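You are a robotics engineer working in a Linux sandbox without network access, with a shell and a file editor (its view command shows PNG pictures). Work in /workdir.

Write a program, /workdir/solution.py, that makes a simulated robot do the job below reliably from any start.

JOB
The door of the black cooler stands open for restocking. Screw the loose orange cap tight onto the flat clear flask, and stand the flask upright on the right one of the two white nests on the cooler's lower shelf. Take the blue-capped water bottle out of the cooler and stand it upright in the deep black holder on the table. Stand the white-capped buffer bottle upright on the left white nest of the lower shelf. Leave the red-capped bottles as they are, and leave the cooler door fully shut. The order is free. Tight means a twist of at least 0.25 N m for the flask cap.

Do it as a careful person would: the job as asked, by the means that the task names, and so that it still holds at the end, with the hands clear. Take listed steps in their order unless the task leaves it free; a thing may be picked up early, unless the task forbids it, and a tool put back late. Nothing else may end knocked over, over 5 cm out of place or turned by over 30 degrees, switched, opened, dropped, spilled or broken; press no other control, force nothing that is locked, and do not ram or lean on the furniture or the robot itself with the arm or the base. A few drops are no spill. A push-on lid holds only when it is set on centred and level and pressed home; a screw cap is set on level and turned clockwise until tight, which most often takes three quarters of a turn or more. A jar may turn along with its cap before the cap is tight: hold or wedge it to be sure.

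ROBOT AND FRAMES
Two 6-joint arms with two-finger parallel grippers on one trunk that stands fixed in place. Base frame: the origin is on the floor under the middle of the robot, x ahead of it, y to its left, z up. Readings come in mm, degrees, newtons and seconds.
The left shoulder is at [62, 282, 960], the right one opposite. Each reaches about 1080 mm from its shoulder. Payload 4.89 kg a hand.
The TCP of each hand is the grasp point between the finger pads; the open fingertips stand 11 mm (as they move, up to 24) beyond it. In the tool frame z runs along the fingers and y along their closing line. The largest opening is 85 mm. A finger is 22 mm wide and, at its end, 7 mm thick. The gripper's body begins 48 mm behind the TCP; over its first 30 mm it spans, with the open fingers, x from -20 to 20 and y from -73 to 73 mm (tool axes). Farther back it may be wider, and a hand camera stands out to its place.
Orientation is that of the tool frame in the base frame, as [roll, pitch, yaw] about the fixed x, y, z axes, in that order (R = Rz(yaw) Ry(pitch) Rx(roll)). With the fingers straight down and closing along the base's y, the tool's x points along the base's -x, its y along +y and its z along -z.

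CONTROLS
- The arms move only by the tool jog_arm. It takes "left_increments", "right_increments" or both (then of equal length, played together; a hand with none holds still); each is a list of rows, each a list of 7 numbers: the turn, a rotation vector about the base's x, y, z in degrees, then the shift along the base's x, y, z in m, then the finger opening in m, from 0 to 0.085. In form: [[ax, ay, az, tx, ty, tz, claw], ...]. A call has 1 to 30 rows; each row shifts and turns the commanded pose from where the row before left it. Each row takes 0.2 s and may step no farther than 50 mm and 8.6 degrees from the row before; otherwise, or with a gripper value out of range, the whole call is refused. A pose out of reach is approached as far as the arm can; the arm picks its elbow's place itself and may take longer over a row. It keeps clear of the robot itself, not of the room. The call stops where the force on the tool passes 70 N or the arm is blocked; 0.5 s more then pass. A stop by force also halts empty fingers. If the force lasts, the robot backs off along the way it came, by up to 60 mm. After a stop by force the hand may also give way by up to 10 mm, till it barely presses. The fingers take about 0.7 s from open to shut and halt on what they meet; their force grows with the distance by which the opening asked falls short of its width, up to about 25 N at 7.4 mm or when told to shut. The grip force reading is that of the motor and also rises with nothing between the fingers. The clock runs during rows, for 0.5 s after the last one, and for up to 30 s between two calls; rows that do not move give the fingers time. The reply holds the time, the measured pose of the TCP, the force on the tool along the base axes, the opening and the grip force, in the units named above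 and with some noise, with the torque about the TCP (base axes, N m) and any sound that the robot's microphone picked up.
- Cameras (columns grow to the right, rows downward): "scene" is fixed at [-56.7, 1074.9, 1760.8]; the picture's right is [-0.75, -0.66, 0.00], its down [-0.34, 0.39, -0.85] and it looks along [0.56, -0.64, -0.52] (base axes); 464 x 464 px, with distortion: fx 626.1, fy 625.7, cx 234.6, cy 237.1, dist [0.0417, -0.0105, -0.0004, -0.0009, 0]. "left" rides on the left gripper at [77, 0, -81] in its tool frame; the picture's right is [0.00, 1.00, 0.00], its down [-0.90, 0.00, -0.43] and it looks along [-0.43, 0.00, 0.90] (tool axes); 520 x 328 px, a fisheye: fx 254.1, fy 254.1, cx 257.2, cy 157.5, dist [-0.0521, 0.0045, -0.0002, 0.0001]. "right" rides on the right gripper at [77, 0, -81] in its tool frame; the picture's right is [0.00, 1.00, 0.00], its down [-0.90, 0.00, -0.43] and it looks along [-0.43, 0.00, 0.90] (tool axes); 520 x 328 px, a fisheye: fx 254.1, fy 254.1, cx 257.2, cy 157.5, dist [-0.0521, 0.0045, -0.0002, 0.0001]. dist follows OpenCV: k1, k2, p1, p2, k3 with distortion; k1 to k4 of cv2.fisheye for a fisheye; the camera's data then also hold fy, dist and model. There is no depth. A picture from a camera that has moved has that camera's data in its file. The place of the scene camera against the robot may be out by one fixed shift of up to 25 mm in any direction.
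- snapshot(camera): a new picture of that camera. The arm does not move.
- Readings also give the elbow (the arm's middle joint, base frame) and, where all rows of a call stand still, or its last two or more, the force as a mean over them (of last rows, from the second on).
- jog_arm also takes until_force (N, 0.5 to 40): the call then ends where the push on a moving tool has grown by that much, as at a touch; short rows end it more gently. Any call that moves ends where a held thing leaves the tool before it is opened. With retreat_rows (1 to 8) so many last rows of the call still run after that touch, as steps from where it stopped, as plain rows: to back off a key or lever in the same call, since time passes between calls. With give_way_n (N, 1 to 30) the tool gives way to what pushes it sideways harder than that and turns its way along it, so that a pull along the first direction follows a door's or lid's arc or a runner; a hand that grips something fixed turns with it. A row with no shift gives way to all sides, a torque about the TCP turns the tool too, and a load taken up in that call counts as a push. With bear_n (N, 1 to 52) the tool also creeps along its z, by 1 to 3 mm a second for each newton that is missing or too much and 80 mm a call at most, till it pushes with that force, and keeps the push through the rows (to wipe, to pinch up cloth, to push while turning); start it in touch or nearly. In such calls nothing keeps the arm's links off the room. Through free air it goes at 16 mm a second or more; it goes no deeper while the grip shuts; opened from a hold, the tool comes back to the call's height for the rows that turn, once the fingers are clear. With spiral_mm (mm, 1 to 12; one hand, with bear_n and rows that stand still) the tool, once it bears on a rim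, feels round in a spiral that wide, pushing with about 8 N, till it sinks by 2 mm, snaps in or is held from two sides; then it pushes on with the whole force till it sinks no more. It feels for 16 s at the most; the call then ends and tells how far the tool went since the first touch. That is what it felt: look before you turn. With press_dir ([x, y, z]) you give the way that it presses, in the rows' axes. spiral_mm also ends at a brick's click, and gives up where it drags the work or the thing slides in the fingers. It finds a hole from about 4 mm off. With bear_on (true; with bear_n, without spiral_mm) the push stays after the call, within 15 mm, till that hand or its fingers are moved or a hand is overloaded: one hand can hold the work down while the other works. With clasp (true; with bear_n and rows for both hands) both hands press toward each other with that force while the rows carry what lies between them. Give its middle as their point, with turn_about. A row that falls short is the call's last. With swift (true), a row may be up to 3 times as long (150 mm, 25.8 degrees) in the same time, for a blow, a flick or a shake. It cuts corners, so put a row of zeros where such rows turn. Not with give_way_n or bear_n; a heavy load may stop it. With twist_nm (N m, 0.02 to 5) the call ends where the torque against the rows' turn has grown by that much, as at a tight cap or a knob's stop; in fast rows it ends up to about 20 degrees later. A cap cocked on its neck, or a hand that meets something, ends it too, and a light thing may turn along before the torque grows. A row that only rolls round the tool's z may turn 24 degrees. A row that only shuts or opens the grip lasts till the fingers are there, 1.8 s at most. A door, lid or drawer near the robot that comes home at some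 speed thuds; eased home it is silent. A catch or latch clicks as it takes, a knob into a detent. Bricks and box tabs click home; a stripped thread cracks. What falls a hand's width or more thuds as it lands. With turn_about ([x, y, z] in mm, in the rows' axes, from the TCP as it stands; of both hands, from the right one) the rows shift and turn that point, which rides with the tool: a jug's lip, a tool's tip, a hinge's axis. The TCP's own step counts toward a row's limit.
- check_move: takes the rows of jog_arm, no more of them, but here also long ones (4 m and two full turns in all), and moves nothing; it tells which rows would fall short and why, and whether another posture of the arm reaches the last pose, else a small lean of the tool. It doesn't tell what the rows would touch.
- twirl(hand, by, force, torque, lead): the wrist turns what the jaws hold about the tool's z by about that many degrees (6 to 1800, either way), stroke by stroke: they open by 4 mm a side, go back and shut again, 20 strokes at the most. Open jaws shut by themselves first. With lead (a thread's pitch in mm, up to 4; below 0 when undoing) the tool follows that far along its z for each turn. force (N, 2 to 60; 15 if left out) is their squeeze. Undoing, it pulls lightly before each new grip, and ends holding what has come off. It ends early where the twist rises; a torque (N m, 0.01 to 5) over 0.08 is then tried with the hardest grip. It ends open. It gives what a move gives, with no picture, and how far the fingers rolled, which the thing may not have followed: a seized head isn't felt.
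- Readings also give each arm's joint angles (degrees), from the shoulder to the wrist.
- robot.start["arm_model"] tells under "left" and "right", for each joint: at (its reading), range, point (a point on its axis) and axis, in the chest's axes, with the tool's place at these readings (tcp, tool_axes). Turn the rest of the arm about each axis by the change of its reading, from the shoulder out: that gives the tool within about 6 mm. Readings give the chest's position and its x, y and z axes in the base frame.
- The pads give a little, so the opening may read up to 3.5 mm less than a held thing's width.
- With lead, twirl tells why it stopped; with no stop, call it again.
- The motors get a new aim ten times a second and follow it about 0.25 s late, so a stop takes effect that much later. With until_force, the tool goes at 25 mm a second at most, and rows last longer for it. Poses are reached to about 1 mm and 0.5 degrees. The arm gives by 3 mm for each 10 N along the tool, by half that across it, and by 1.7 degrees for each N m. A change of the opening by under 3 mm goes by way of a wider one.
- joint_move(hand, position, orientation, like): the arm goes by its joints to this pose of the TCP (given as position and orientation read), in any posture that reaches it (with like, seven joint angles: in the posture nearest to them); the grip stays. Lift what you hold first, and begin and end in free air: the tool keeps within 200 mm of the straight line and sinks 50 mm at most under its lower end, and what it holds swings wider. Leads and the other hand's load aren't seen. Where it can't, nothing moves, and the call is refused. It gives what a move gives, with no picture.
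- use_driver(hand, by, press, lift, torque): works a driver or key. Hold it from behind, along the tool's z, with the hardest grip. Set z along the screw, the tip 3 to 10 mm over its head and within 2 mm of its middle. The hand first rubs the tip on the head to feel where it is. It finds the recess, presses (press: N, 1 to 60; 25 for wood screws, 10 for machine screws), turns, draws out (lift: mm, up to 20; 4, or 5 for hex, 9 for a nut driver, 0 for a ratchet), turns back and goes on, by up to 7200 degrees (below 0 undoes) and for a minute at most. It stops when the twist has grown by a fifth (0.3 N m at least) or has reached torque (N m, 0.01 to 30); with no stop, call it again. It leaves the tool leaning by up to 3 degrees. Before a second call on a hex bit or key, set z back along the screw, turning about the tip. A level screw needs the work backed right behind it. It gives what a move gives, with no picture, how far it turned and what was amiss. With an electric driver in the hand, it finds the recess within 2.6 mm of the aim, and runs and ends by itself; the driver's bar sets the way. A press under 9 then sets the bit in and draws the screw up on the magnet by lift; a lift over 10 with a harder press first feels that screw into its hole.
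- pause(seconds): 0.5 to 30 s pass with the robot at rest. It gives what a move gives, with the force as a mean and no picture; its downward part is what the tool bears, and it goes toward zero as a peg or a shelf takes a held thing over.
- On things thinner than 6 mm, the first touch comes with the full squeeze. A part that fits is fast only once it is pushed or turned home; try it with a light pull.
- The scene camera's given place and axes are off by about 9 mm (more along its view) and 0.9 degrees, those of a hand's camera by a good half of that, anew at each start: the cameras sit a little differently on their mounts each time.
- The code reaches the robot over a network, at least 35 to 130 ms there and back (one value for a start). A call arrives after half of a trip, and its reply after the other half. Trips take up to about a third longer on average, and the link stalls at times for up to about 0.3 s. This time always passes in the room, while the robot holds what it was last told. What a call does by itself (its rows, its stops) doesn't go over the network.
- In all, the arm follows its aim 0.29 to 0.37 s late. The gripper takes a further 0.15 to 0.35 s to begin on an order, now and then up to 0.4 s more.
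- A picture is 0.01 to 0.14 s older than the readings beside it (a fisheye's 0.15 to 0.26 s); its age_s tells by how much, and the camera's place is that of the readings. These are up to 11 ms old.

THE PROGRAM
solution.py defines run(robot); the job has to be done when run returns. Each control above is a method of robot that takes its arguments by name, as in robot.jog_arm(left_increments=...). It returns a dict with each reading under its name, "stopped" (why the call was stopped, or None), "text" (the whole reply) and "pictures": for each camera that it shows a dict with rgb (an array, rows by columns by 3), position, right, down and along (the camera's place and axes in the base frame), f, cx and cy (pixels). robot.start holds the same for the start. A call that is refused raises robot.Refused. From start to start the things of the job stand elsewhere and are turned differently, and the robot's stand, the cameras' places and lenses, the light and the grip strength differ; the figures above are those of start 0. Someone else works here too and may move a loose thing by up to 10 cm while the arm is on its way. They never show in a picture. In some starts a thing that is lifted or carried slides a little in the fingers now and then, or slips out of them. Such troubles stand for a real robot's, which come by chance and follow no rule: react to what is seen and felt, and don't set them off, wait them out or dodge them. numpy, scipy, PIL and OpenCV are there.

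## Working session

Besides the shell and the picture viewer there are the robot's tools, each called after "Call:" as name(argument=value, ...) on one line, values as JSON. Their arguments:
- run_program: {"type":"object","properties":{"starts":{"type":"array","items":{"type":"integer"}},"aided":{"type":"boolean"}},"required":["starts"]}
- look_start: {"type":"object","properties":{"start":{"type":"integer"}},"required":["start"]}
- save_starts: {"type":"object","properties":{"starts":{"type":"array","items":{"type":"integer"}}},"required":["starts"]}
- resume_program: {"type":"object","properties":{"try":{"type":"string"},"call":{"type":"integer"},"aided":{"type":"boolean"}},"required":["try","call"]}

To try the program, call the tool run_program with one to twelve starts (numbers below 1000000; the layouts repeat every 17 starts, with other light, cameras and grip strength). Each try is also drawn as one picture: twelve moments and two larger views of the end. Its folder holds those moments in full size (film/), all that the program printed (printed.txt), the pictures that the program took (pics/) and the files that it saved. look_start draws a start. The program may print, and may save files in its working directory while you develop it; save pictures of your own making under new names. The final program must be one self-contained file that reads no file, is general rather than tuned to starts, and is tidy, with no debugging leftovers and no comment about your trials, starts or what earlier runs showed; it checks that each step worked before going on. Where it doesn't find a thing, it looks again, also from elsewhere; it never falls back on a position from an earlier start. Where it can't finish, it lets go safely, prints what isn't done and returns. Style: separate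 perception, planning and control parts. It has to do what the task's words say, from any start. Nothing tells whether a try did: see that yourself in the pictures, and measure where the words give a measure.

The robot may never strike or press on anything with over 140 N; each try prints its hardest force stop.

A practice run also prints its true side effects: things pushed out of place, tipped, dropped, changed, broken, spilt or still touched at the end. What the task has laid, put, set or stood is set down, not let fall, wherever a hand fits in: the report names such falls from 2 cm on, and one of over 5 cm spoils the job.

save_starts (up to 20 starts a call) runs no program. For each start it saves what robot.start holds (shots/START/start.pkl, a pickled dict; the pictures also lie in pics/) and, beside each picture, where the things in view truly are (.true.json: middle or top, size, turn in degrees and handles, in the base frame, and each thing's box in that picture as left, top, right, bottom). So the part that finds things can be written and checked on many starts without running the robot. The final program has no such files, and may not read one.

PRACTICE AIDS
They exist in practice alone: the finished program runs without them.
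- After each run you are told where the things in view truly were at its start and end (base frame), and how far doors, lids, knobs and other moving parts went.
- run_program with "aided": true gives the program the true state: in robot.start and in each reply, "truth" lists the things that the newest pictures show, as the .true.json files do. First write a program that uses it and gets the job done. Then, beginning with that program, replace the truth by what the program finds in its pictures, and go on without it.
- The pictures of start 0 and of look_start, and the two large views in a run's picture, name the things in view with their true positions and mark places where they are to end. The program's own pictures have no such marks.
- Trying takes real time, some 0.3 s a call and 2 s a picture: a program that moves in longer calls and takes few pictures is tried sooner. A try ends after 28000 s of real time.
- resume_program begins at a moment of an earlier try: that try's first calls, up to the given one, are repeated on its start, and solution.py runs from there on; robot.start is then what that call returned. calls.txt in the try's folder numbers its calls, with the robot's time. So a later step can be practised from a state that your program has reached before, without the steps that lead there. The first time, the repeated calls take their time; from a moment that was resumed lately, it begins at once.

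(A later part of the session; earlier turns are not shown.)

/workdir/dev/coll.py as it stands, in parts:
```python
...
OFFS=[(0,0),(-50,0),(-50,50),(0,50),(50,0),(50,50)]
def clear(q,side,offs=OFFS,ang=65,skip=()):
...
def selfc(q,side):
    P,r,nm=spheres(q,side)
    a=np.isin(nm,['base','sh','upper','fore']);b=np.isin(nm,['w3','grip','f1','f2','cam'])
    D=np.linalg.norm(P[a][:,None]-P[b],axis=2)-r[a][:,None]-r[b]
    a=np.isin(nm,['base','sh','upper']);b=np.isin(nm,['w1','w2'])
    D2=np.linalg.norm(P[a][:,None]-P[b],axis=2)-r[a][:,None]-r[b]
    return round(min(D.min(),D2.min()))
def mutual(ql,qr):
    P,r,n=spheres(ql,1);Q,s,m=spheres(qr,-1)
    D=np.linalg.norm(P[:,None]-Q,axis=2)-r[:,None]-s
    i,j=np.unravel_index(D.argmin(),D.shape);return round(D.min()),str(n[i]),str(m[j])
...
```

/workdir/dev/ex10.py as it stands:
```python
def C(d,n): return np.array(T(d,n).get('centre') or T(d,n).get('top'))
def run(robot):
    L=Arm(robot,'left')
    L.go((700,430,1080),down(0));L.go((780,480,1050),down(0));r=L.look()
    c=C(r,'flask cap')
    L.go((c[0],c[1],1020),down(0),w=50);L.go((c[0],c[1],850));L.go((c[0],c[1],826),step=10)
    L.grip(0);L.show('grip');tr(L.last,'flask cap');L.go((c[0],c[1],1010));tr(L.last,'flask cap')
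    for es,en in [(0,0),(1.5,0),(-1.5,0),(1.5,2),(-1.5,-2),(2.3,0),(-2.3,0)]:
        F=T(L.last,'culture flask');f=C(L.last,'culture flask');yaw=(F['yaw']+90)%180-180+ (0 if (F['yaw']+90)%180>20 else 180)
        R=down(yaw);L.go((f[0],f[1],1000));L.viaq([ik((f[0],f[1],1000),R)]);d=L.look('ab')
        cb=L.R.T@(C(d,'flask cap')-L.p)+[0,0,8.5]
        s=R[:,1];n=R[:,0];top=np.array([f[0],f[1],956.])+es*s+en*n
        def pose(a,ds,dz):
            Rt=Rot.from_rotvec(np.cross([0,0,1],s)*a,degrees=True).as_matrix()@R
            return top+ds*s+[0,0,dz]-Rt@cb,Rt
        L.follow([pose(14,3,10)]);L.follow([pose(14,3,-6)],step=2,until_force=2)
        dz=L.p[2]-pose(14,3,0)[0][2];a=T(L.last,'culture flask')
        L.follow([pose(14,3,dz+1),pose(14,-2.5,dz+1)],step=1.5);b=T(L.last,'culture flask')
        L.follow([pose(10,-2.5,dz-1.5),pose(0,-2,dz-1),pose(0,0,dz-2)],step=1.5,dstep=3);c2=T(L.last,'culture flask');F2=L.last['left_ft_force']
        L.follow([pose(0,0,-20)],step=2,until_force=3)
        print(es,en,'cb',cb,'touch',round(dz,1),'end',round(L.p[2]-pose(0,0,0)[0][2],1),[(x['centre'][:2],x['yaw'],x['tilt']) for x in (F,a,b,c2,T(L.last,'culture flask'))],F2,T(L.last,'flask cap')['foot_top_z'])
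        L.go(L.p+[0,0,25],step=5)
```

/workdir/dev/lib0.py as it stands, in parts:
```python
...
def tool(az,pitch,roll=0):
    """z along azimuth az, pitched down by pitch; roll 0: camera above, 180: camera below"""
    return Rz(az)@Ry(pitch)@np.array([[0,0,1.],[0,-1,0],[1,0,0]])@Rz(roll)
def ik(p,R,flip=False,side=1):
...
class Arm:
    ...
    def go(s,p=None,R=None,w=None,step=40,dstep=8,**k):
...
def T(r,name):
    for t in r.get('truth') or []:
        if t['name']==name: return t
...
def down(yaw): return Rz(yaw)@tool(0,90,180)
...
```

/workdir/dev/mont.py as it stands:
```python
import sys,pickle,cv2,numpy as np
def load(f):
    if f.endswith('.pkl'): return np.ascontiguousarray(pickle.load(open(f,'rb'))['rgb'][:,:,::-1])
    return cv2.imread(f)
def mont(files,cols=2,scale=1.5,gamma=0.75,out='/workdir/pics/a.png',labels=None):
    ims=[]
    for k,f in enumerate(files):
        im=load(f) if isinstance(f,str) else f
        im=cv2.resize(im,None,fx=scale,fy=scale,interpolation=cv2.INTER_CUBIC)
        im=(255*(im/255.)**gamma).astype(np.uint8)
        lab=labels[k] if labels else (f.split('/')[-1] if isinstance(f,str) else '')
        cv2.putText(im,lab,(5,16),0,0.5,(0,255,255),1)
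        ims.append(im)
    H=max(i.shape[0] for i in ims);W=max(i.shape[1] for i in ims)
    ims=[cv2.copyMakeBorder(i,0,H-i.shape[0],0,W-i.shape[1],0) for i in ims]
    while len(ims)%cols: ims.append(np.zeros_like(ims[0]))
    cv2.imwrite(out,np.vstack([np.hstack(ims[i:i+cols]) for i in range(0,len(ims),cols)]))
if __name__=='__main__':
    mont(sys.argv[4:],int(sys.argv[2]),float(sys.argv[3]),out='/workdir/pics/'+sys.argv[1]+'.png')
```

```bash
cd /workdir; cat runs/014*/printed.txt | grep -v STOP | cut -c1-330
```

```text
grip t 11.2 p [849.9, 500.0, 826.4] o [-180.0, 0.0, -180.0] F [-1.2, 0.0, 0.5] T [-0.01, 0.01, 0.0] w 28.4 25.7 q [-15.5, 50.2, 0.0, 64.5, 114.7, 90.0, -15.5] stop None []
    flask cap {'centre': [850.0, 500.0, 809.0], 'yaw': -90.0, 'tilt': 0, 'foot_top_z': [800.0, 817.0]}
    flask cap {'centre': [850.0, 501.0, 991.0], 'yaw': -90.0, 'tilt': 0, 'foot_top_z': [983.0, 1000.0]}
0 0 cb [-0.3 -0.  26.3] touch -3.1 end -10.7 [([873.0, 396.0], -82.0, 0), ([873.0, 396.0], -82.0, 0), ([873.0, 395.0], -82.0, 1), ([873.0, 396.0], -82.0, 0), ([873.0, 396.0], -82.0, 0)] [-0.9, 0.5, 0.5] [945.0, 963.0]
1.5 0 cb [ 0.1 -0.3 27. ] touch -5.8 end -11.4 [([872.0, 396.0], -82.0, 0), ([873.0, 384.0], -82.0, 14), ([875.0, 379.0], -82.0, 14), ([871.0, 398.0], -82.0, 0), ([871.0, 398.0], -82.0, 0)] [0.5, -0.8, -0.5] [945.0, 963.0]
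-1.5 0 cb [ 0.3 -0.3 26.3] touch -6.6 end -10.7 [([871.0, 398.0], -82.0, 0), ([873.0, 384.0], -82.0, 14), ([875.0, 378.0], -82.0, 14), ([870.0, 397.0], -82.0, 0), ([870.0, 397.0], -82.0, 0)] [0.2, 0.3, -1.4] [945.0, 963.0]
1.5 2 cb [ 0.4  0.7 26.5] touch -6.3 end -10.6 [([871.0, 397.0], -82.0, 0), ([871.0, 385.0], -82.0, 14), ([872.0, 379.0], -82.0, 14), ([870.0, 398.0], -82.0, 0), ([870.0, 398.0], -82.0, 0)] [0.4, 0.9, -0.4] [945.0, 963.0]
-1.5 -2 cb [ 0.3 -0.1 26.8] touch -6.7 end -10.9 [([869.0, 397.0], -82.0, 0), ([873.0, 384.0], -82.0, 14), ([874.0, 378.0], -82.0, 14), ([871.0, 395.0], -82.0, 0), ([871.0, 395.0], -82.0, 0)] [-0.4, 0.3, -0.6] [946.0, 963.0]
2.3 0 cb [ 0.3 -0.3 26.1] touch -6.2 end -10.1 [([871.0, 395.0], -82.0, 0), ([872.0, 386.0], -82.0, 14), ([874.0, 379.0], -82.0, 14), ([871.0, 397.0], -82.0, 0), ([871.0, 397.0], -82.0, 0)] [-0.1, -0.3, -1.2] [945.0, 963.0]
-2.3 0 cb [ 0.6 -0.1 25.8] touch -6.5 end -9.9 [([871.0, 398.0], -82.0, 0), ([874.0, 382.0], -82.0, 14), ([875.0, 378.0], -82.0, 14), ([872.0, 395.0], -82.0, 0), ([872.0, 396.0], -82.0, 0)] [-0.1, 0.8, -0.7] [945.0, 963.0]
grip t 10.4 p [849.8, 499.6, 825.7] o [-180.0, 0.0, -180.0] F [0.7, 0.3, 0.2] T [0.02, -0.01, -0.03] w 28.2 31.1 q [-15.5, 50.2, 0.0, 64.6, 114.8, 90.0, -15.5] stop None []
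    flask cap {'centre': [850.0, 500.0, 809.0], 'yaw': -90.0, 'tilt': 0, 'foot_top_z': [800.0, 817.0]}
    flask cap {'centre': [850.0, 501.0, 993.0], 'yaw': -90.0, 'tilt': 0, 'foot_top_z': [985.0, 1002.0]}
0 0 cb [-0.4  0.1 25.8] touch -4.2 end -19.8 [([883.0, 341.0], 0.0, 90), ([883.0, 341.0], 0.0, 90), ([883.0, 341.0], 0.0, 90), ([883.0, 341.0], 0.0, 90), ([883.0, 341.0], 0.0, 90)] [0.2, -1.0, -0.1] [936.0, 953.0]
1.5 0 cb [ 0.2 -0.3 25.2] touch -2.5 end -20.0 [([883.0, 341.0], 0.0, 90), ([883.0, 341.0], 0.0, 90), ([883.0, 341.0], 0.0, 90), ([883.0, 341.0], 0.0, 90), ([883.0, 341.0], 0.0, 90)] [0.8, 0.3, -0.2] [936.0, 953.0]
-1.5 0 cb [ 0.1 -0.  26.1] touch -1.2 end -20.0 [([883.0, 341.0], 0.0, 90), ([883.0, 341.0], 0.0, 90), ([883.0, 341.0], 0.0, 90), ([883.0, 341.0], 0.0, 90), ([883.0, 341.0], 0.0, 90)] [0.2, -1.0, -0.4] [936.0, 954.0]
1.5 2 cb [-0.3 -0.  25.8] touch -0.9 end -20.2 [([883.0, 341.0], 0.0, 90), ([883.0, 341.0], 0.0, 90), ([883.0, 341.0], 0.0, 90), ([883.0, 341.0], 0.0, 90), ([883.0, 341.0], 0.0, 90)] [0.7, 0.4, -0.3] [936.0, 953.0]
-1.5 -2 cb [-0.4  0.3 25.3] touch -1.7 end -20.6 [([883.0, 341.0], 0.0, 90), ([883.0, 341.0], 0.0, 90), ([883.0, 341.0], 0.0, 90), ([883.0, 341.0], 0.0, 90), ([883.0, 341.0], 0.0, 90)] [1.0, 0.3, 0.4] [935.0, 952.0]
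2.3 0 cb [-0.1 -0.4 26.1] touch -2.5 end -19.8 [([883.0, 341.0], 0.0, 90), ([883.0, 341.0], 0.0, 90), ([883.0, 341.0], 0.0, 90), ([883.0, 341.0], 0.0, 90), ([883.0, 341.0], 0.0, 90)] [0.0, 0.1, -0.4] [936.0, 954.0]
-2.3 0 cb [ 0.2 -0.3 25.7] touch -3.5 end -20.0 [([883.0, 341.0], 0.0, 90), ([883.0, 341.0], 0.0, 90), ([883.0, 341.0], 0.0, 90), ([883.0, 341.0], 0.0, 90), ([883.0, 341.0], 0.0, 90)] [-0.2, -0.2, -0.4] [936.0, 953.0]
```

View /workdir/runs/014_start2/film.png

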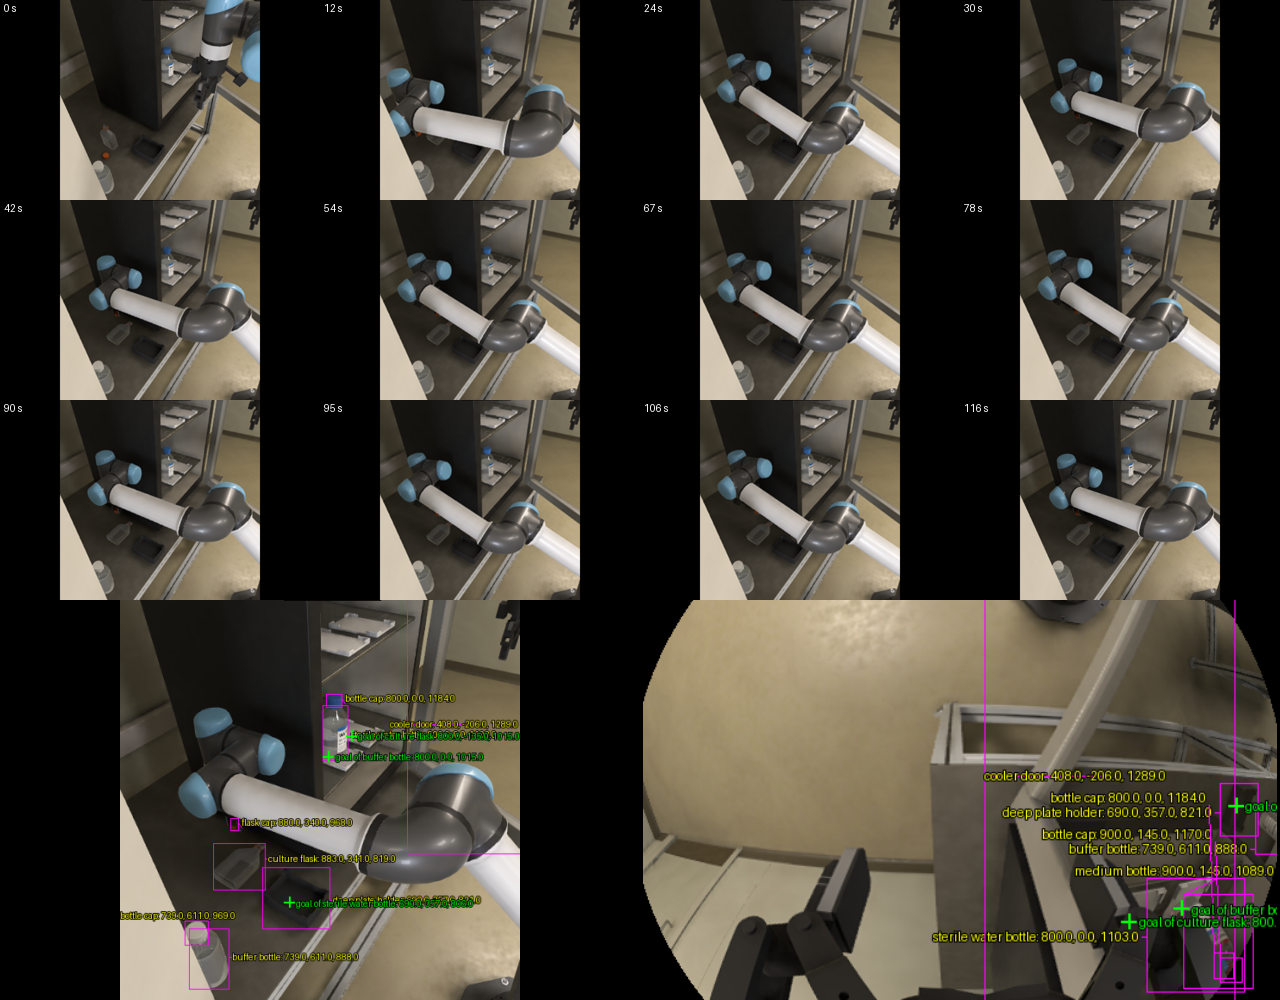

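```bash
cd /workdir; head -20 runs/014_start2/calls.txt | cut -c1-250; ls runs/014_start2/film
```

```text
1 2.5 s jog_arm
2 3.9 s jog_arm
3 4.9 s pause
4 5.0 s snapshot
5 6.1 s jog_arm
6 7.7 s jog_arm
7 9.0 s jog_arm
8 10.4 s jog_arm
9 12.1 s jog_arm
10 13.9 s jog_arm
11 17.6 s jog_arm
12 18.6 s pause
13 18.6 s snapshot
14 19.9 s jog_arm
15 23.5 s jog_arm
16 24.9 s jog_arm
17 27.2 s jog_arm
18 30.1 s jog_arm
19 31.8 s jog_arm
20 32.6 s jog_arm
00_0s.png
01_12s.png
02_24s.png
03_30s.png
04_42s.png
05_54s.png
06_67s.png
07_78s.png
08_90s.png
09_95s.png
10_106s.png
11_116s.png
```

```bash
cd /workdir/dev; python3 - <<'EOF'
s=open('ex10.py').read()
s=s.replace("    L.go((c[0],c[1],1020),down(0),w=50);","    f=C(r,'culture flask');y=np.degrees(np.arctan2(*(f-c)[1::-1]))\n    L.go((c[0],c[1],1020),down(y),w=50);")
s=s.replace("pose(0,0,-20)","pose(0,0,-5)").replace("L.go(L.p+[0,0,25],step=5)","L.go(L.p+[0,0,25],step=5);print('     after',T(L.last,'culture flask'))")
open('ex10.py','w').write(s)
EOF
cd ..; cat dev/lib0.py dev/ex10.py > solution.py
```

```text
(no output)
```

Call:
run_program(starts=[1,2], aided=true)

```text
start 1: the program ran to its end; ended at 113 s after 79 calls; force stops 0; side effects: flask/cap is still touched; picture: runs/015_start1/film.png
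truly, at the start (base frame, mm): culture flask middle [874.0, 411.0, 878.0], turned -88.0 degrees; lower right cooler nest top [800.0, -135.0, 1015.0], turned -90.0 degrees; sterile water bottle middle [800.0, 0.0, 1103.0], turned -90.0 degrees; deep plate holder seat top [690.0, 346.0, 806.0], turned -90.0 degrees; buffer bottle middle [662.0, 561.0, 888.0], turned 44.0 degrees; lower left cooler nest top [800.0, 0.0, 1015.0], turned -90.0 degrees; cooler door middle [408.0, -206.0, 1289.0], turned to 65.0 degrees (shut 0.0, open 120.0)
truly, at the end (base frame, mm): culture flask middle [874.0, 411.0, 878.0], turned -88.0 degrees; lower right cooler nest top [800.0, -135.0, 1015.0], turned -90.0 degrees; sterile water bottle middle [800.0, 0.0, 1103.0], turned -90.0 degrees; deep plate holder seat top [690.0, 346.0, 806.0], turned -90.0 degrees; buffer bottle middle [662.0, 561.0, 888.0], turned 44.0 degrees; lower left cooler nest top [800.0, 0.0, 1015.0], turned -90.0 degrees; cooler door middle [408.0, -206.0, 1289.0], turned to 65.0 degrees (shut 0.0, open 120.0); flask cap middle [875.0, 408.0, 985.0], turned -14.0 degrees; bottle cap middle [662.0, 561.0, 969.0], turned 44.0 degrees; deep plate holder middle [690.0, 346.0, 821.0], turned -90.0 degrees; medium bottle middle [900.0, 145.0, 1089.0], turned -86.0 degrees; bottle cap middle [900.0, 145.0, 1170.0], turned -86.0 degrees
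truly, parts that move: cooler door turns from 0 (shut) to 120 (open) degrees: 65 at the start, 65 to 65 on the way, 65 at the end
3.3 end -5.5 [([874.0, 411.0], -88.0, 0), ([874.0, 411.0], -88.0, 0), ([874.0, 409.0], -88.0, 1), ([874.0, 410.0], -88.0, 0), ([874.0, 411.0], -88.0, 0)] [-0.4, -0.9, 0.5] [951.0, 968.0]
     after {'name': 'culture flask', 'centre': [874.0, 411.0, 878.0], 'size': [82.0, 39.0, 156.0], 'yaw': -88.0, 'tilt': 0, 'foot_top_z': [800.0, 956.0]}
STOP stopped in row 8 (left hand): the force on the tool changed by as much as was asked; the commanded pose now lies on the row's line, as far along as the tool got
1.5 2 cb [ 0.5 -0.2 25.9] touch -3.0 end -4.1 [([874.0, 411.0], -88.0, 0), ([874.0, 411.0], -88.0, 0), ([874.0, 410.0], -88.0, 0), ([874.0, 411.0], -88.0, 0), ([874.0, 412.0], -88.0, 1)] [-0.8, -0.6, 0.5] [952.0, 969.0]
     after {'name': 'culture flask', 'centre': [874.0, 411.0, 878.0], 'size': [82.0, 39.0, 156.0], 'yaw': -88.0, 'tilt': 0, 'foot_top_z': [800.0, 956.0]}
STOP stopped in row 9 (left hand): the force on the tool changed by as much as was asked; the commanded pose now lies on the row's line, as far along as the tool got
-1.5 -2 cb [ 0.3 -0.2 25.9] touch -3.0 end -5.2 [([874.0, 411.0], -88.0, 0), ([874.0, 411.0], -88.0, 0), ([874.0, 409.0], -88.0, 1), ([874.0, 410.0], -88.0, 1), ([874.0, 411.0], -88.0, 0)] [0.7, -0.2, 0.7] [951.0, 968.0]
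     after {'name': 'culture flask', 'centre': [874.0, 411.0, 878.0], 'size': [82.0, 39.0, 156.0], 'yaw': -88.0, 'tilt': 0, 'foot_top_z': [800.0, 956.0]}
STOP stopped in row 9 (left hand): the force on the tool changed by as much as was asked; the commanded pose now lies on the row's line, as far along as the tool got
2.3 0 cb [ 0.1  0.5 25.1] touch -2.6 end -4.6 [([874.0, 411.0], -88.0, 0), ([874.0, 411.0], -88.0, 0), ([874.0, 410.0], -88.0, 0), ([874.0, 411.0], -88.0, 1), ([874.0, 412.0], -88.0, 1)] [0.5, 0.4, 0.2] [951.0, 968.0]
     after {'name': 'culture flask', 'centre': [874.0, 411.0, 878.0], 'size': [82.0, 39.0, 156.0], 'yaw': -88.0, 'tilt': 0, 'foot_top_z': [800.0, 956.0]}
STOP stopped in row 9 (left hand): the force on the tool changed by as much as was asked; the commanded pose now lies on the row's line, as far along as the tool got
-2.3 0 cb [ 0.5  0.3 25.6] touch -3.1 end -4.7 [([874.0, 411.0], -88.0, 0), ([874.0, 411.0], -88.0, 0), ([874.0, 408.0], -88.0, 2), ([874.0, 410.0], -88.0, 1), ([874.0, 410.0], -88.0, 1)] [0.1, 0.7, -0.3] [951.0, 969.0]
     after {'name': 'culture flask', 'centre': [874.0, 411.0, 878.0], 'size': [82.0, 39.0, 156.0], 'yaw': -88.0, 'tilt': 0, 'foot_top_z': [800.0, 956.0]}

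start 2: the program ran to its end; ended at 106 s after 79 calls; force stops 0; side effects: flask/cap is still touched; picture: runs/015_start2/film.png
truly, at the start (base frame, mm): culture flask middle [883.0, 433.0, 878.0], turned -3.0 degrees; lower right cooler nest top [800.0, -135.0, 1015.0], turned -90.0 degrees; sterile water bottle middle [800.0, 0.0, 1103.0], turned -90.0 degrees; deep plate holder seat top [690.0, 357.0, 806.0], turned -90.0 degrees; buffer bottle middle [739.0, 611.0, 888.0], turned 4.0 degrees; lower left cooler nest top [800.0, 0.0, 1015.0], turned -90.0 degrees; cooler door middle [408.0, -206.0, 1289.0], turned to 65.0 degrees (shut 0.0, open 120.0)
truly, at the end (base frame, mm): culture flask middle [873.0, 433.0, 878.0], turned -6.0 degrees; lower right cooler nest top [800.0, -135.0, 1015.0], turned -90.0 degrees; sterile water bottle middle [800.0, 0.0, 1103.0], turned -90.0 degrees; deep plate holder seat top [690.0, 357.0, 806.0], turned -90.0 degrees; buffer bottle middle [739.0, 611.0, 888.0], turned 4.0 degrees; lower left cooler nest top [800.0, 0.0, 1015.0], turned -90.0 degrees; cooler door middle [408.0, -206.0, 1289.0], turned to 65.0 degrees (shut 0.0, open 120.0); flask cap middle [879.0, 432.0, 985.0], turned -120.0 degrees; bottle cap middle [739.0, 611.0, 969.0], turned 4.0 degrees; deep plate holder middle [690.0, 357.0, 821.0], turned -90.0 degrees; medium bottle middle [900.0, 145.0, 1089.0], turned -86.0 degrees; bottle cap middle [900.0, 145.0, 1170.0], turned -86.0 degrees
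truly, parts that move: cooler door turns from 0 (shut) to 120 (open) degrees: 65 at the start, 65 to 65 on the way, 65 at the end
P stopped in row 7 (left hand): the force on the tool changed by as much as was asked; the commanded pose now lies on the row's line, as far along as the tool got
STOP stopped in row 3 (left hand): the force on the tool changed by as much as was asked; the commanded pose now lies on the row's line, as far along as the tool got
-1.5 0 cb [ 0.2  0.3 24.8] touch 3.4 end 0.4 [([883.0, 433.0], -3.0, 0), ([883.0, 433.0], -3.0, 0), ([882.0, 433.0], -3.0, 0), ([883.0, 433.0], -3.0, 0), ([883.0, 433.0], -3.0, 0)] [-0.3, -0.6, -0.2] [956.0, 973.0]
     after {'name': 'culture flask', 'centre': [883.0, 433.0, 878.0], 'size': [82.0, 39.0, 156.0], 'yaw': -3.0, 'tilt': 0, 'foot_top_z': [800.0, 956.0]}
1.5 2 cb [ 0.9  0.2 24.6] touch -3.1 end -4.9 [([883.0, 433.0], -3.0, 0), ([882.0, 433.0], -3.0, 0), ([882.0, 433.0], -3.0, 0), ([883.0, 433.0], -3.0, 1), ([883.0, 434.0], -3.0, 1)] [0.7, -0.5, 0.2] [950.0, 968.0]
     after {'name': 'culture flask', 'centre': [882.0, 433.0, 878.0], 'size': [82.0, 39.0, 156.0], 'yaw': -3.0, 'tilt': 0, 'foot_top_z': [800.0, 956.0]}
STOP stopped in row 8 (left hand): the force on the tool changed by as much as was asked; the commanded pose now lies on the row's line, as far along as the tool got
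STOP stopped in row 3 (left hand): the force on the tool changed by as much as was asked; the commanded pose now lies on the row's line, as far along as the tool got
-1.5 -2 cb [ 0.2  0.2 25.3] touch 2.6 end -0.0 [([882.0, 433.0], -3.0, 0), ([882.0, 433.0], -3.0, 0), ([882.0, 433.0], -3.0, 1), ([882.0, 433.0], -3.0, 0), ([882.0, 433.0], -3.0, 0)] [-0.6, 0.1, 0.5] [956.0, 973.0]
     after {'name': 'culture flask', 'centre': [882.0, 433.0, 878.0], 'size': [82.0, 39.0, 156.0], 'yaw': -3.0, 'tilt': 0, 'foot_top_z': [800.0, 956.0]}
2.3 0 cb [ 0.5 -0.  24.9] touch -4.8 end -5.1 [([882.0, 433.0], -3.0, 0), ([882.0, 433.0], -3.0, 0), ([881.0, 432.0], -4.0, 0), ([882.0, 433.0], -4.0, 1), ([882.0, 433.0], -4.0, 1)] [-0.4, 0.5, 0.3] [951.0, 968.0]
     after {'name': 'culture flask', 'centre': [881.0, 433.0, 878.0], 'size': [82.0, 39.0, 156.0], 'yaw': -4.0, 'tilt': 0, 'foot_top_z': [800.0, 956.0]}
-2.3 0 cb [ 0.8  0.3 24.9] touch -5.7 end -4.4 [([881.0, 433.0], -4.0, 0), ([878.0, 432.0], -5.0, 0), ([878.0, 432.0], -5.0, 0), ([875.0, 433.0], -6.0, 2), ([876.0, 433.0], -6.0, 2)] [0.7, -0.4, -0.3] [951.0, 969.0]
     after {'name': 'culture flask', 'centre': [873.0, 433.0, 878.0], 'size': [82.0, 39.0, 156.0], 'yaw': -6.0, 'tilt': 0, 'foot_top_z': [800.0, 956.0]}
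```

```bash
cd /workdir; cat runs/015*/printed.txt | cut -c1-330
```

```text
grip t 13.0 p [850.7, 500.0, 825.7] o [-180.0, 0.2, 105.3] F [-0.3, 0.3, -0.1] T [-0.01, -0.02, -0.01] w 28.7 26.0 q [-15.6, 50.3, 0.0, 64.4, 114.6, 89.8, -90.2] stop None []
    flask cap {'centre': [851.0, 500.0, 809.0], 'yaw': -90.0, 'tilt': 1, 'foot_top_z': [800.0, 817.0]}
    flask cap {'centre': [850.0, 501.0, 993.0], 'yaw': -90.0, 'tilt': 1, 'foot_top_z': [984.0, 1001.0]}
STOP stopped in row 9 (left hand): the force on the tool changed by as much as was asked; the commanded pose now lies on the row's line, as far along as the tool got
0 0 cb [ 0.2  0.1 25.8] touch -3.5 end -5.6 [([874.0, 411.0], -88.0, 0), ([874.0, 411.0], -88.0, 0), ([874.0, 410.0], -88.0, 1), ([874.0, 411.0], -88.0, 0), ([874.0, 411.0], -88.0, 0)] [-0.9, 0.6, 0.4] [951.0, 968.0]
     after {'name': 'culture flask', 'centre': [874.0, 411.0, 878.0], 'size': [82.0, 39.0, 156.0], 'yaw': -88.0, 'tilt': 0, 'foot_top_z': [800.0, 956.0]}
STOP stopped in row 9 (left hand): the force on the tool changed by as much as was asked; the commanded pose now lies on the row's line, as far along as the tool got
1.5 0 cb [ 0.  0. 25.] touch -2.6 end -4.8 [([874.0, 411.0], -88.0, 0), ([874.0, 411.0], -88.0, 0), ([874.0, 410.0], -88.0, 0), ([874.0, 411.0], -88.0, 0), ([874.0, 411.0], -88.0, 0)] [-0.1, -0.9, 1.1] [950.0, 968.0]
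     after {'name': 'culture flask', 'centre': [874.0, 411.0, 878.0], 'size': [82.0, 39.0, 156.0], 'yaw': -88.0, 'tilt': 0, 'foot_top_z': [800.0, 956.0]}
STOP stopped in row 9 (left hand): the force on the tool changed by as much as was asked; the commanded pose now lies on the row's line, as far along as the tool got
-1.5 0 cb [ 0.4 -0.3 25.8] touch -3.3 end -5.5 [([874.0, 411.0], -88.0, 0), ([874.0, 411.0], -88.0, 0), ([874.0, 409.0], -88.0, 1), ([874.0, 410.0], -88.0, 0), ([874.0, 411.0], -88.0, 0)] [-0.4, -0.9, 0.5] [951.0, 968.0]
     after {'name': 'culture flask', 'centre': [874.0, 411.0, 878.0], 'size': [82.0, 39.0, 156.0], 'yaw': -88.0, 'tilt': 0, 'foot_top_z': [800.0, 956.0]}
STOP stopped in row 8 (left hand): the force on the tool changed by as much as was asked; the commanded pose now lies on the row's line, as far along as the tool got
1.5 2 cb [ 0.5 -0.2 25.9] touch -3.0 end -4.1 [([874.0, 411.0], -88.0, 0), ([874.0, 411.0], -88.0, 0), ([874.0, 410.0], -88.0, 0), ([874.0, 411.0], -88.0, 0), ([874.0, 412.0], -88.0, 1)] [-0.8, -0.6, 0.5] [952.0, 969.0]
     after {'name': 'culture flask', 'centre': [874.0, 411.0, 878.0], 'size': [82.0, 39.0, 156.0], 'yaw': -88.0, 'tilt': 0, 'foot_top_z': [800.0, 956.0]}
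STOP stopped in row 9 (left hand): the force on the tool changed by as much as was asked; the commanded pose now lies on the row's line, as far along as the tool got
-1.5 -2 cb [ 0.3 -0.2 25.9] touch -3.0 end -5.2 [([874.0, 411.0], -88.0, 0), ([874.0, 411.0], -88.0, 0), ([874.0, 409.0], -88.0, 1), ([874.0, 410.0], -88.0, 1), ([874.0, 411.0], -88.0, 0)] [0.7, -0.2, 0.7] [951.0, 968.0]
     after {'name': 'culture flask', 'centre': [874.0, 411.0, 878.0], 'size': [82.0, 39.0, 156.0], 'yaw': -88.0, 'tilt': 0, 'foot_top_z': [800.0, 956.0]}
STOP stopped in row 9 (left hand): the force on the tool changed by as much as was asked; the commanded pose now lies on the row's line, as far along as the tool got
2.3 0 cb [ 0.1  0.5 25.1] touch -2.6 end -4.6 [([874.0, 411.0], -88.0, 0), ([874.0, 411.0], -88.0, 0), ([874.0, 410.0], -88.0, 0), ([874.0, 411.0], -88.0, 1), ([874.0, 412.0], -88.0, 1)] [0.5, 0.4, 0.2] [951.0, 968.0]
     after {'name': 'culture flask', 'centre': [874.0, 411.0, 878.0], 'size': [82.0, 39.0, 156.0], 'yaw': -88.0, 'tilt': 0, 'foot_top_z': [800.0, 956.0]}
STOP stopped in row 9 (left hand): the force on the tool changed by as much as was asked; the commanded pose now lies on the row's line, as far along as the tool got
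-2.3 0 cb [ 0.5  0.3 25.6] touch -3.1 end -4.7 [([874.0, 411.0], -88.0, 0), ([874.0, 411.0], -88.0, 0), ([874.0, 408.0], -88.0, 2), ([874.0, 410.0], -88.0, 1), ([874.0, 410.0], -88.0, 1)] [0.1, 0.7, -0.3] [951.0, 969.0]
     after {'name': 'culture flask', 'centre': [874.0, 411.0, 878.0], 'size': [82.0, 39.0, 156.0], 'yaw': -88.0, 'tilt': 0, 'foot_top_z': [800.0, 956.0]}
grip t 12.2 p [850.3, 499.6, 825.1] o [-179.9, 0.0, 116.5] F [-0.6, 0.5, 0.1] T [0.01, 0.03, -0.01] w 28.0 31.1 q [-15.5, 50.3, 0.0, 64.4, 114.6, 90.0, -79.0] stop None []
    flask cap {'centre': [850.0, 500.0, 809.0], 'yaw': -90.0, 'tilt': 0, 'foot_top_z': [800.0, 817.0]}
    flask cap {'centre': [849.0, 501.0, 994.0], 'yaw': -90.0, 'tilt': 0, 'foot_top_z': [986.0, 1003.0]}
STOP stopped in row 7 (left hand): the force on the tool changed by as much as was asked; the commanded pose now lies on the row's line, as far along as the tool got
STOP stopped in row 3 (left hand): the force on the tool changed by as much as was asked; the commanded pose now lies on the row's line, as far along as the tool got
0 0 cb [ 0.6  0.2 24.8] touch 2.6 end 0.5 [([883.0, 433.0], -3.0, 0), ([883.0, 433.0], -3.0, 0), ([879.0, 433.0], -3.0, 3), ([883.0, 433.0], -3.0, 0), ([883.0, 433.0], -3.0, 0)] [-0.7, -0.1, 0.2] [956.0, 973.0]
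     after {'name': 'culture flask', 'centre': [883.0, 433.0, 878.0], 'size': [82.0, 39.0, 156.0], 'yaw': -3.0, 'tilt': 0, 'foot_top_z': [800.0, 956.0]}
1.5 0 cb [ 0.3 -0.2 25.6] touch -5.4 end -5.5 [([883.0, 433.0], -3.0, 0), ([882.0, 433.0], -3.0, 0), ([882.0, 433.0], -3.0, 0), ([883.0, 433.0], -3.0, 1), ([884.0, 433.0], -3.0, 1)] [-0.4, -0.7, 1.1] [951.0, 968.0]
     after {'name': 'culture flask', 'centre': [883.0, 433.0, 878.0], 'size': [82.0, 39.0, 156.0], 'yaw': -3.0, 'tilt': 0, 'foot_top_z': [800.0, 956.0]}
STOP stopped in row 7 (left hand): the force on the tool changed by as much as was asked; the commanded pose now lies on the row's line, as far along as the tool got
STOP stopped in row 3 (left hand): the force on the tool changed by as much as was asked; the commanded pose now lies on the row's line, as far along as the tool got
-1.5 0 cb [ 0.2  0.3 24.8] touch 3.4 end 0.4 [([883.0, 433.0], -3.0, 0), ([883.0, 433.0], -3.0, 0), ([882.0, 433.0], -3.0, 0), ([883.0, 433.0], -3.0, 0), ([883.0, 433.0], -3.0, 0)] [-0.3, -0.6, -0.2] [956.0, 973.0]
     after {'name': 'culture flask', 'centre': [883.0, 433.0, 878.0], 'size': [82.0, 39.0, 156.0], 'yaw': -3.0, 'tilt': 0, 'foot_top_z': [800.0, 956.0]}
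1.5 2 cb [ 0.9  0.2 24.6] touch -3.1 end -4.9 [([883.0, 433.0], -3.0, 0), ([882.0, 433.0], -3.0, 0), ([882.0, 433.0], -3.0, 0), ([883.0, 433.0], -3.0, 1), ([883.0, 434.0], -3.0, 1)] [0.7, -0.5, 0.2] [950.0, 968.0]
     after {'name': 'culture flask', 'centre': [882.0, 433.0, 878.0], 'size': [82.0, 39.0, 156.0], 'yaw': -3.0, 'tilt': 0, 'foot_top_z': [800.0, 956.0]}
STOP stopped in row 8 (left hand): the force on the tool changed by as much as was asked; the commanded pose now lies on the row's line, as far along as the tool got
STOP stopped in row 3 (left hand): the force on the tool changed by as much as was asked; the commanded pose now lies on the row's line, as far along as the tool got
-1.5 -2 cb [ 0.2  0.2 25.3] touch 2.6 end -0.0 [([882.0, 433.0], -3.0, 0), ([882.0, 433.0], -3.0, 0), ([882.0, 433.0], -3.0, 1), ([882.0, 433.0], -3.0, 0), ([882.0, 433.0], -3.0, 0)] [-0.6, 0.1, 0.5] [956.0, 973.0]
     after {'name': 'culture flask', 'centre': [882.0, 433.0, 878.0], 'size': [82.0, 39.0, 156.0], 'yaw': -3.0, 'tilt': 0, 'foot_top_z': [800.0, 956.0]}
2.3 0 cb [ 0.5 -0.  24.9] touch -4.8 end -5.1 [([882.0, 433.0], -3.0, 0), ([882.0, 433.0], -3.0, 0), ([881.0, 432.0], -4.0, 0), ([882.0, 433.0], -4.0, 1), ([882.0, 433.0], -4.0, 1)] [-0.4, 0.5, 0.3] [951.0, 968.0]
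     after {'name': 'culture flask', 'centre': [881.0, 433.0, 878.0], 'size': [82.0, 39.0, 156.0], 'yaw': -4.0, 'tilt': 0, 'foot_top_z': [800.0, 956.0]}
-2.3 0 cb [ 0.8  0.3 24.9] touch -5.7 end -4.4 [([881.0, 433.0], -4.0, 0), ([878.0, 432.0], -5.0, 0), ([878.0, 432.0], -5.0, 0), ([875.0, 433.0], -6.0, 2), ([876.0, 433.0], -6.0, 2)] [0.7, -0.4, -0.3] [951.0, 969.0]
     after {'name': 'culture flask', 'centre': [873.0, 433.0, 878.0], 'size': [82.0, 39.0, 156.0], 'yaw': -6.0, 'tilt': 0, 'foot_top_z': [800.0, 956.0]}
```

```bash
cd /workdir/dev; R=../runs/012_start2; python3 mont.py a 2 1.2 $R/s0.pkl $R/s1.pkl $R/s2.pkl $R/cap.pkl $R/above.pkl $R/regrasp.pkl $R/meet.pkl $R/r1.pkl; python3 mont.py b 2 1.2 $R/cul.pkl $R/culheld.pkl $R/culset.pkl $R/ste.pkl $R/stemid.pkl $R/steheld.pkl $R/buf.pkl $R/bufheld.pkl
```

```text
(no output)
```

View /workdir/pics/a.png

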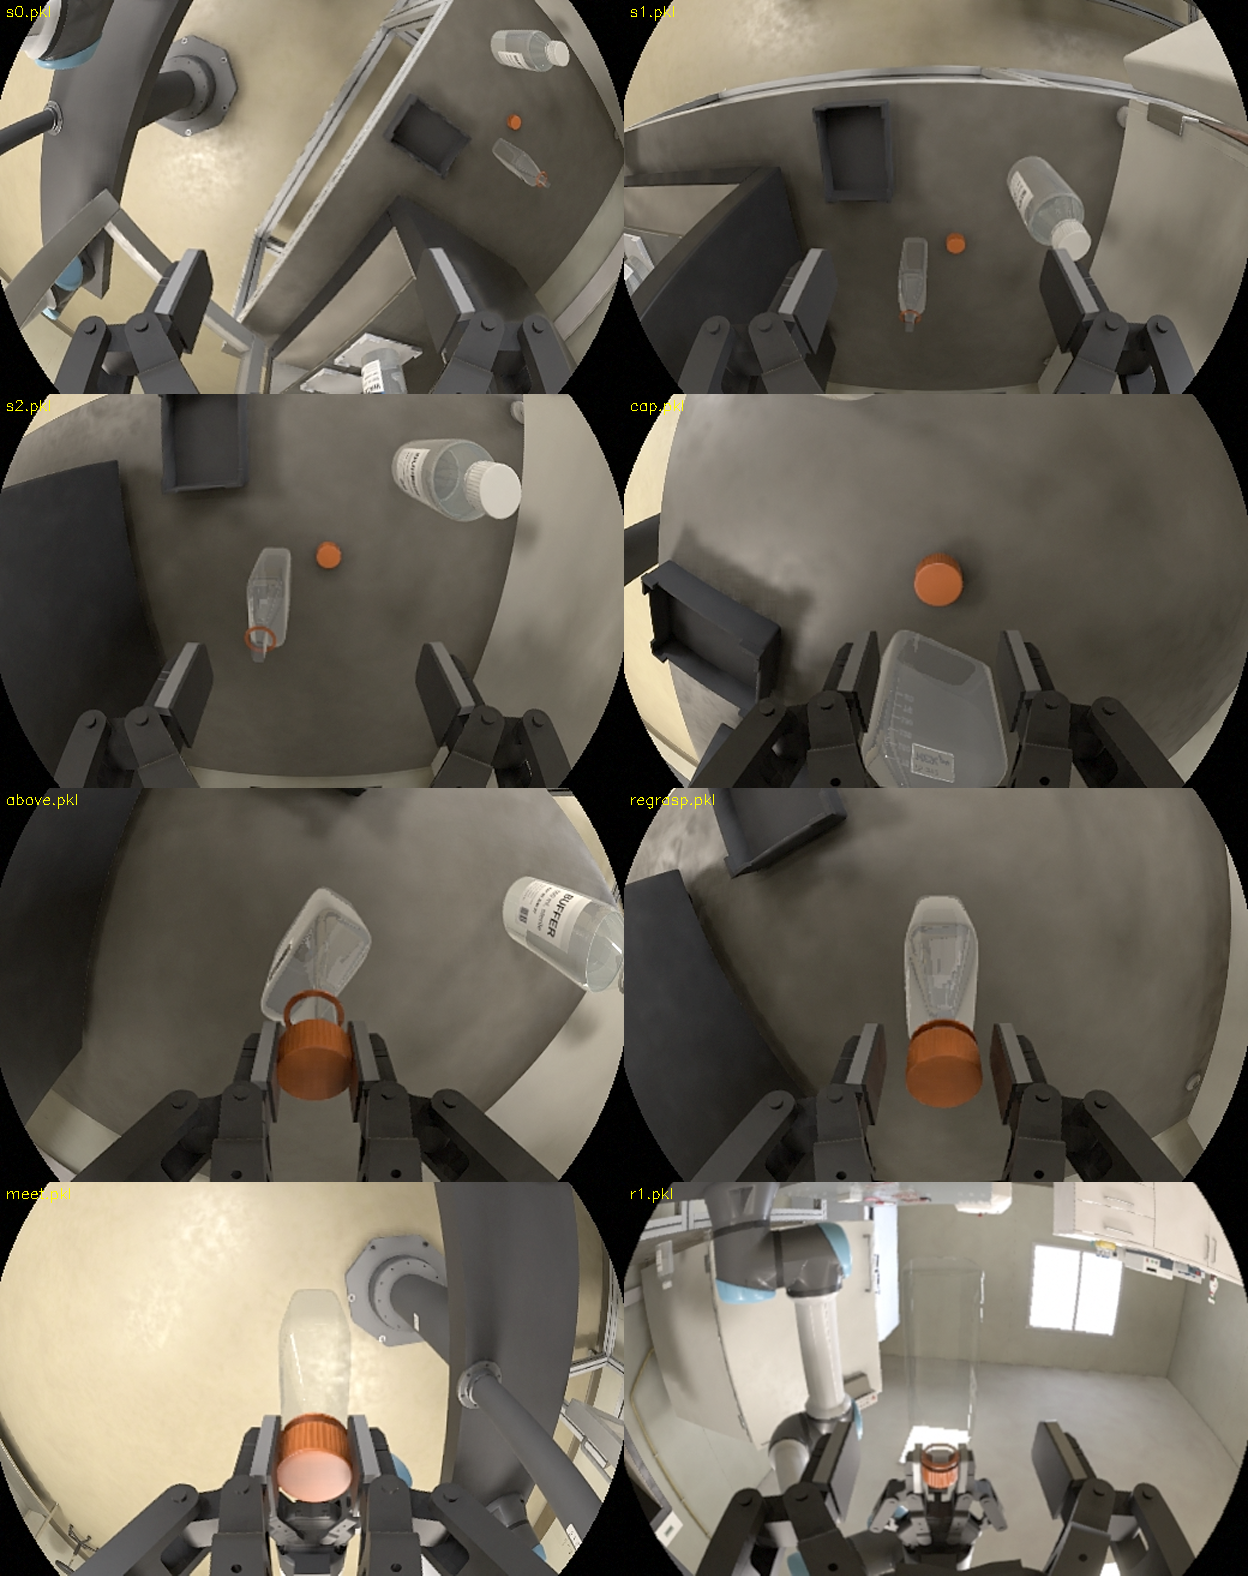

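View /workdir/pics/b.png

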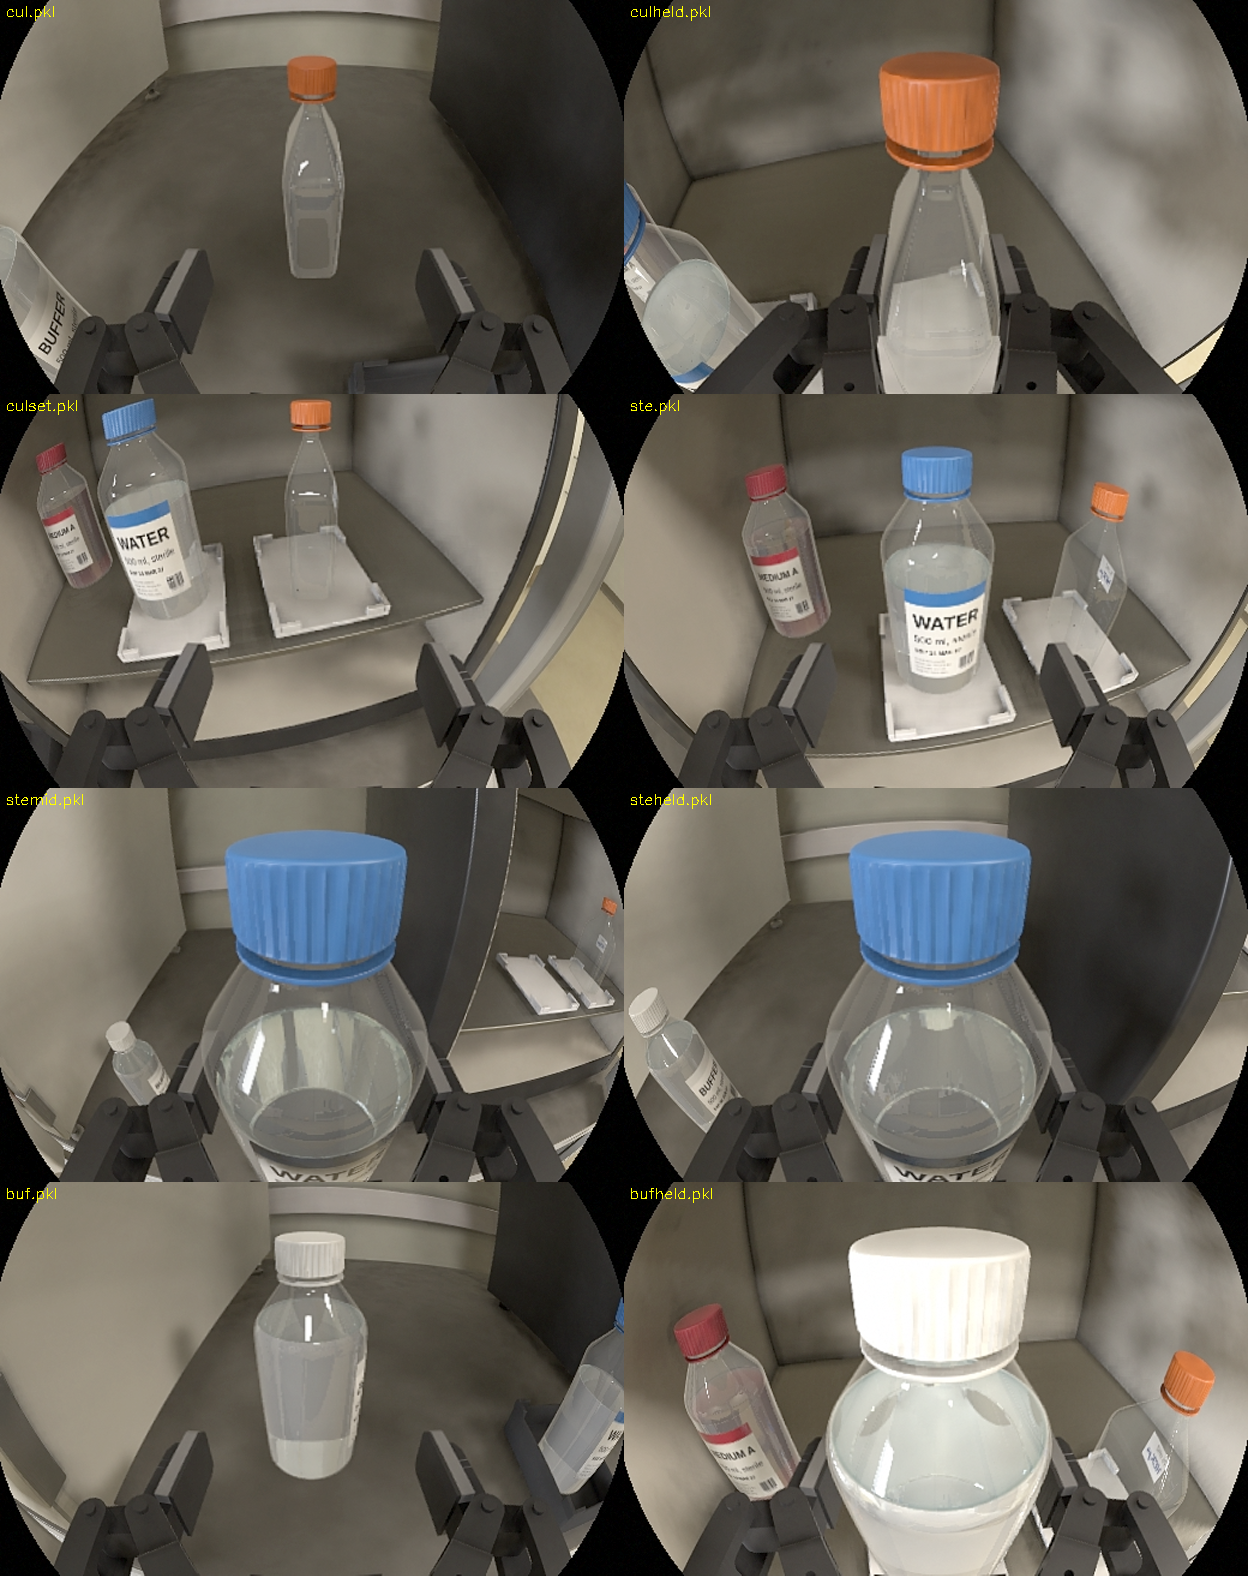

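```bash
cd /workdir/dev; python3 - <<'EOF'
from coll import *
def push(ang,o):
    u=np.array([-np.sin(np.radians(ang)),np.cos(np.radians(ang)),0]);n=np.array([-u[1],u[0],0])
    R=tool(10+ang*.3,20,180);return np.array([666,-341,1270])+[*o,0]+548*u+2*n-24*R[:,2],R
print(np.round([ik(*push(a,(0,0)),0,-1) for a in (70,50,30,10,0)]))
for p,az,pi in [((450,480,1200),0,10),((620,560,1150),0,10),((700,560,1150),0,10),((760,520,1120),0,10),((760,500,1200),0,10),((800,500,1150),0,25),((700,600,1100),10,10)]:
    q=ik(p,tool(az,pi),1)
    print(p,az,np.round(q),min(mutual(q,ik(*push(a,o),0,-1)) for a in range(0,71,5) for o in OFFS),clear(q,1),selfc(q,1))
EOF
```

```text
[[ 86. -48.   0. 133. 143. 140.  26.]
 [ 73. -18.   0. 121. 165. 134.  21.]
 [ 63.   5.   0. 101. 170. 130.  18.]
 [ 52.  25.   0.  76. 166. 127.  16.]
 [ 47.  34.   0.  62. 161. 125.  15.]]
(450, 480, 1200) 0 [-77. -34.   0. 123. -39. -16. -37.] (-76, 'elbow', 'w2') (110, 'door', 'elbow', (0, 50)) 45
(620, 560, 1150) 0 [-46.  -4.   0. 108.  -0. -45. -10.] (31, 'elbow', 'w3') (134, 'inc', 'grip', (-50, 0)) 65
(700, 560, 1150) 0 [-38.   6.   0.  98.   1. -53.  -8.] (48, 'elbow', 'w3') (125, 'inc', 'fore', (-50, 0)) 67
(760, 520, 1120) 0 [-29.  13.   0.  94.   5. -62.  -5.] (43, 'elbow', 'w3') (91, 'inc', 'w1', (-50, 0)) 69
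(760, 500, 1200) 0 [-26.  11.   0.  85.  -6. -64.  -5.] (36, 'elbow', 'w3') (104, 'inc', 'w1', (-50, 0)) 68
(800, 500, 1150) 0 [-23.  23.   0.  69. -25. -69. -10.] (38, 'elbow', 'grip') (75, 'inc', 'w1', (-50, 0)) 59
(700, 600, 1100) 10 [-37.   8.   0. 103.  10. -63.  -5.] (51, 'elbow', 'w3') (105, 'inc', 'grip', (0, 0)) 70
```

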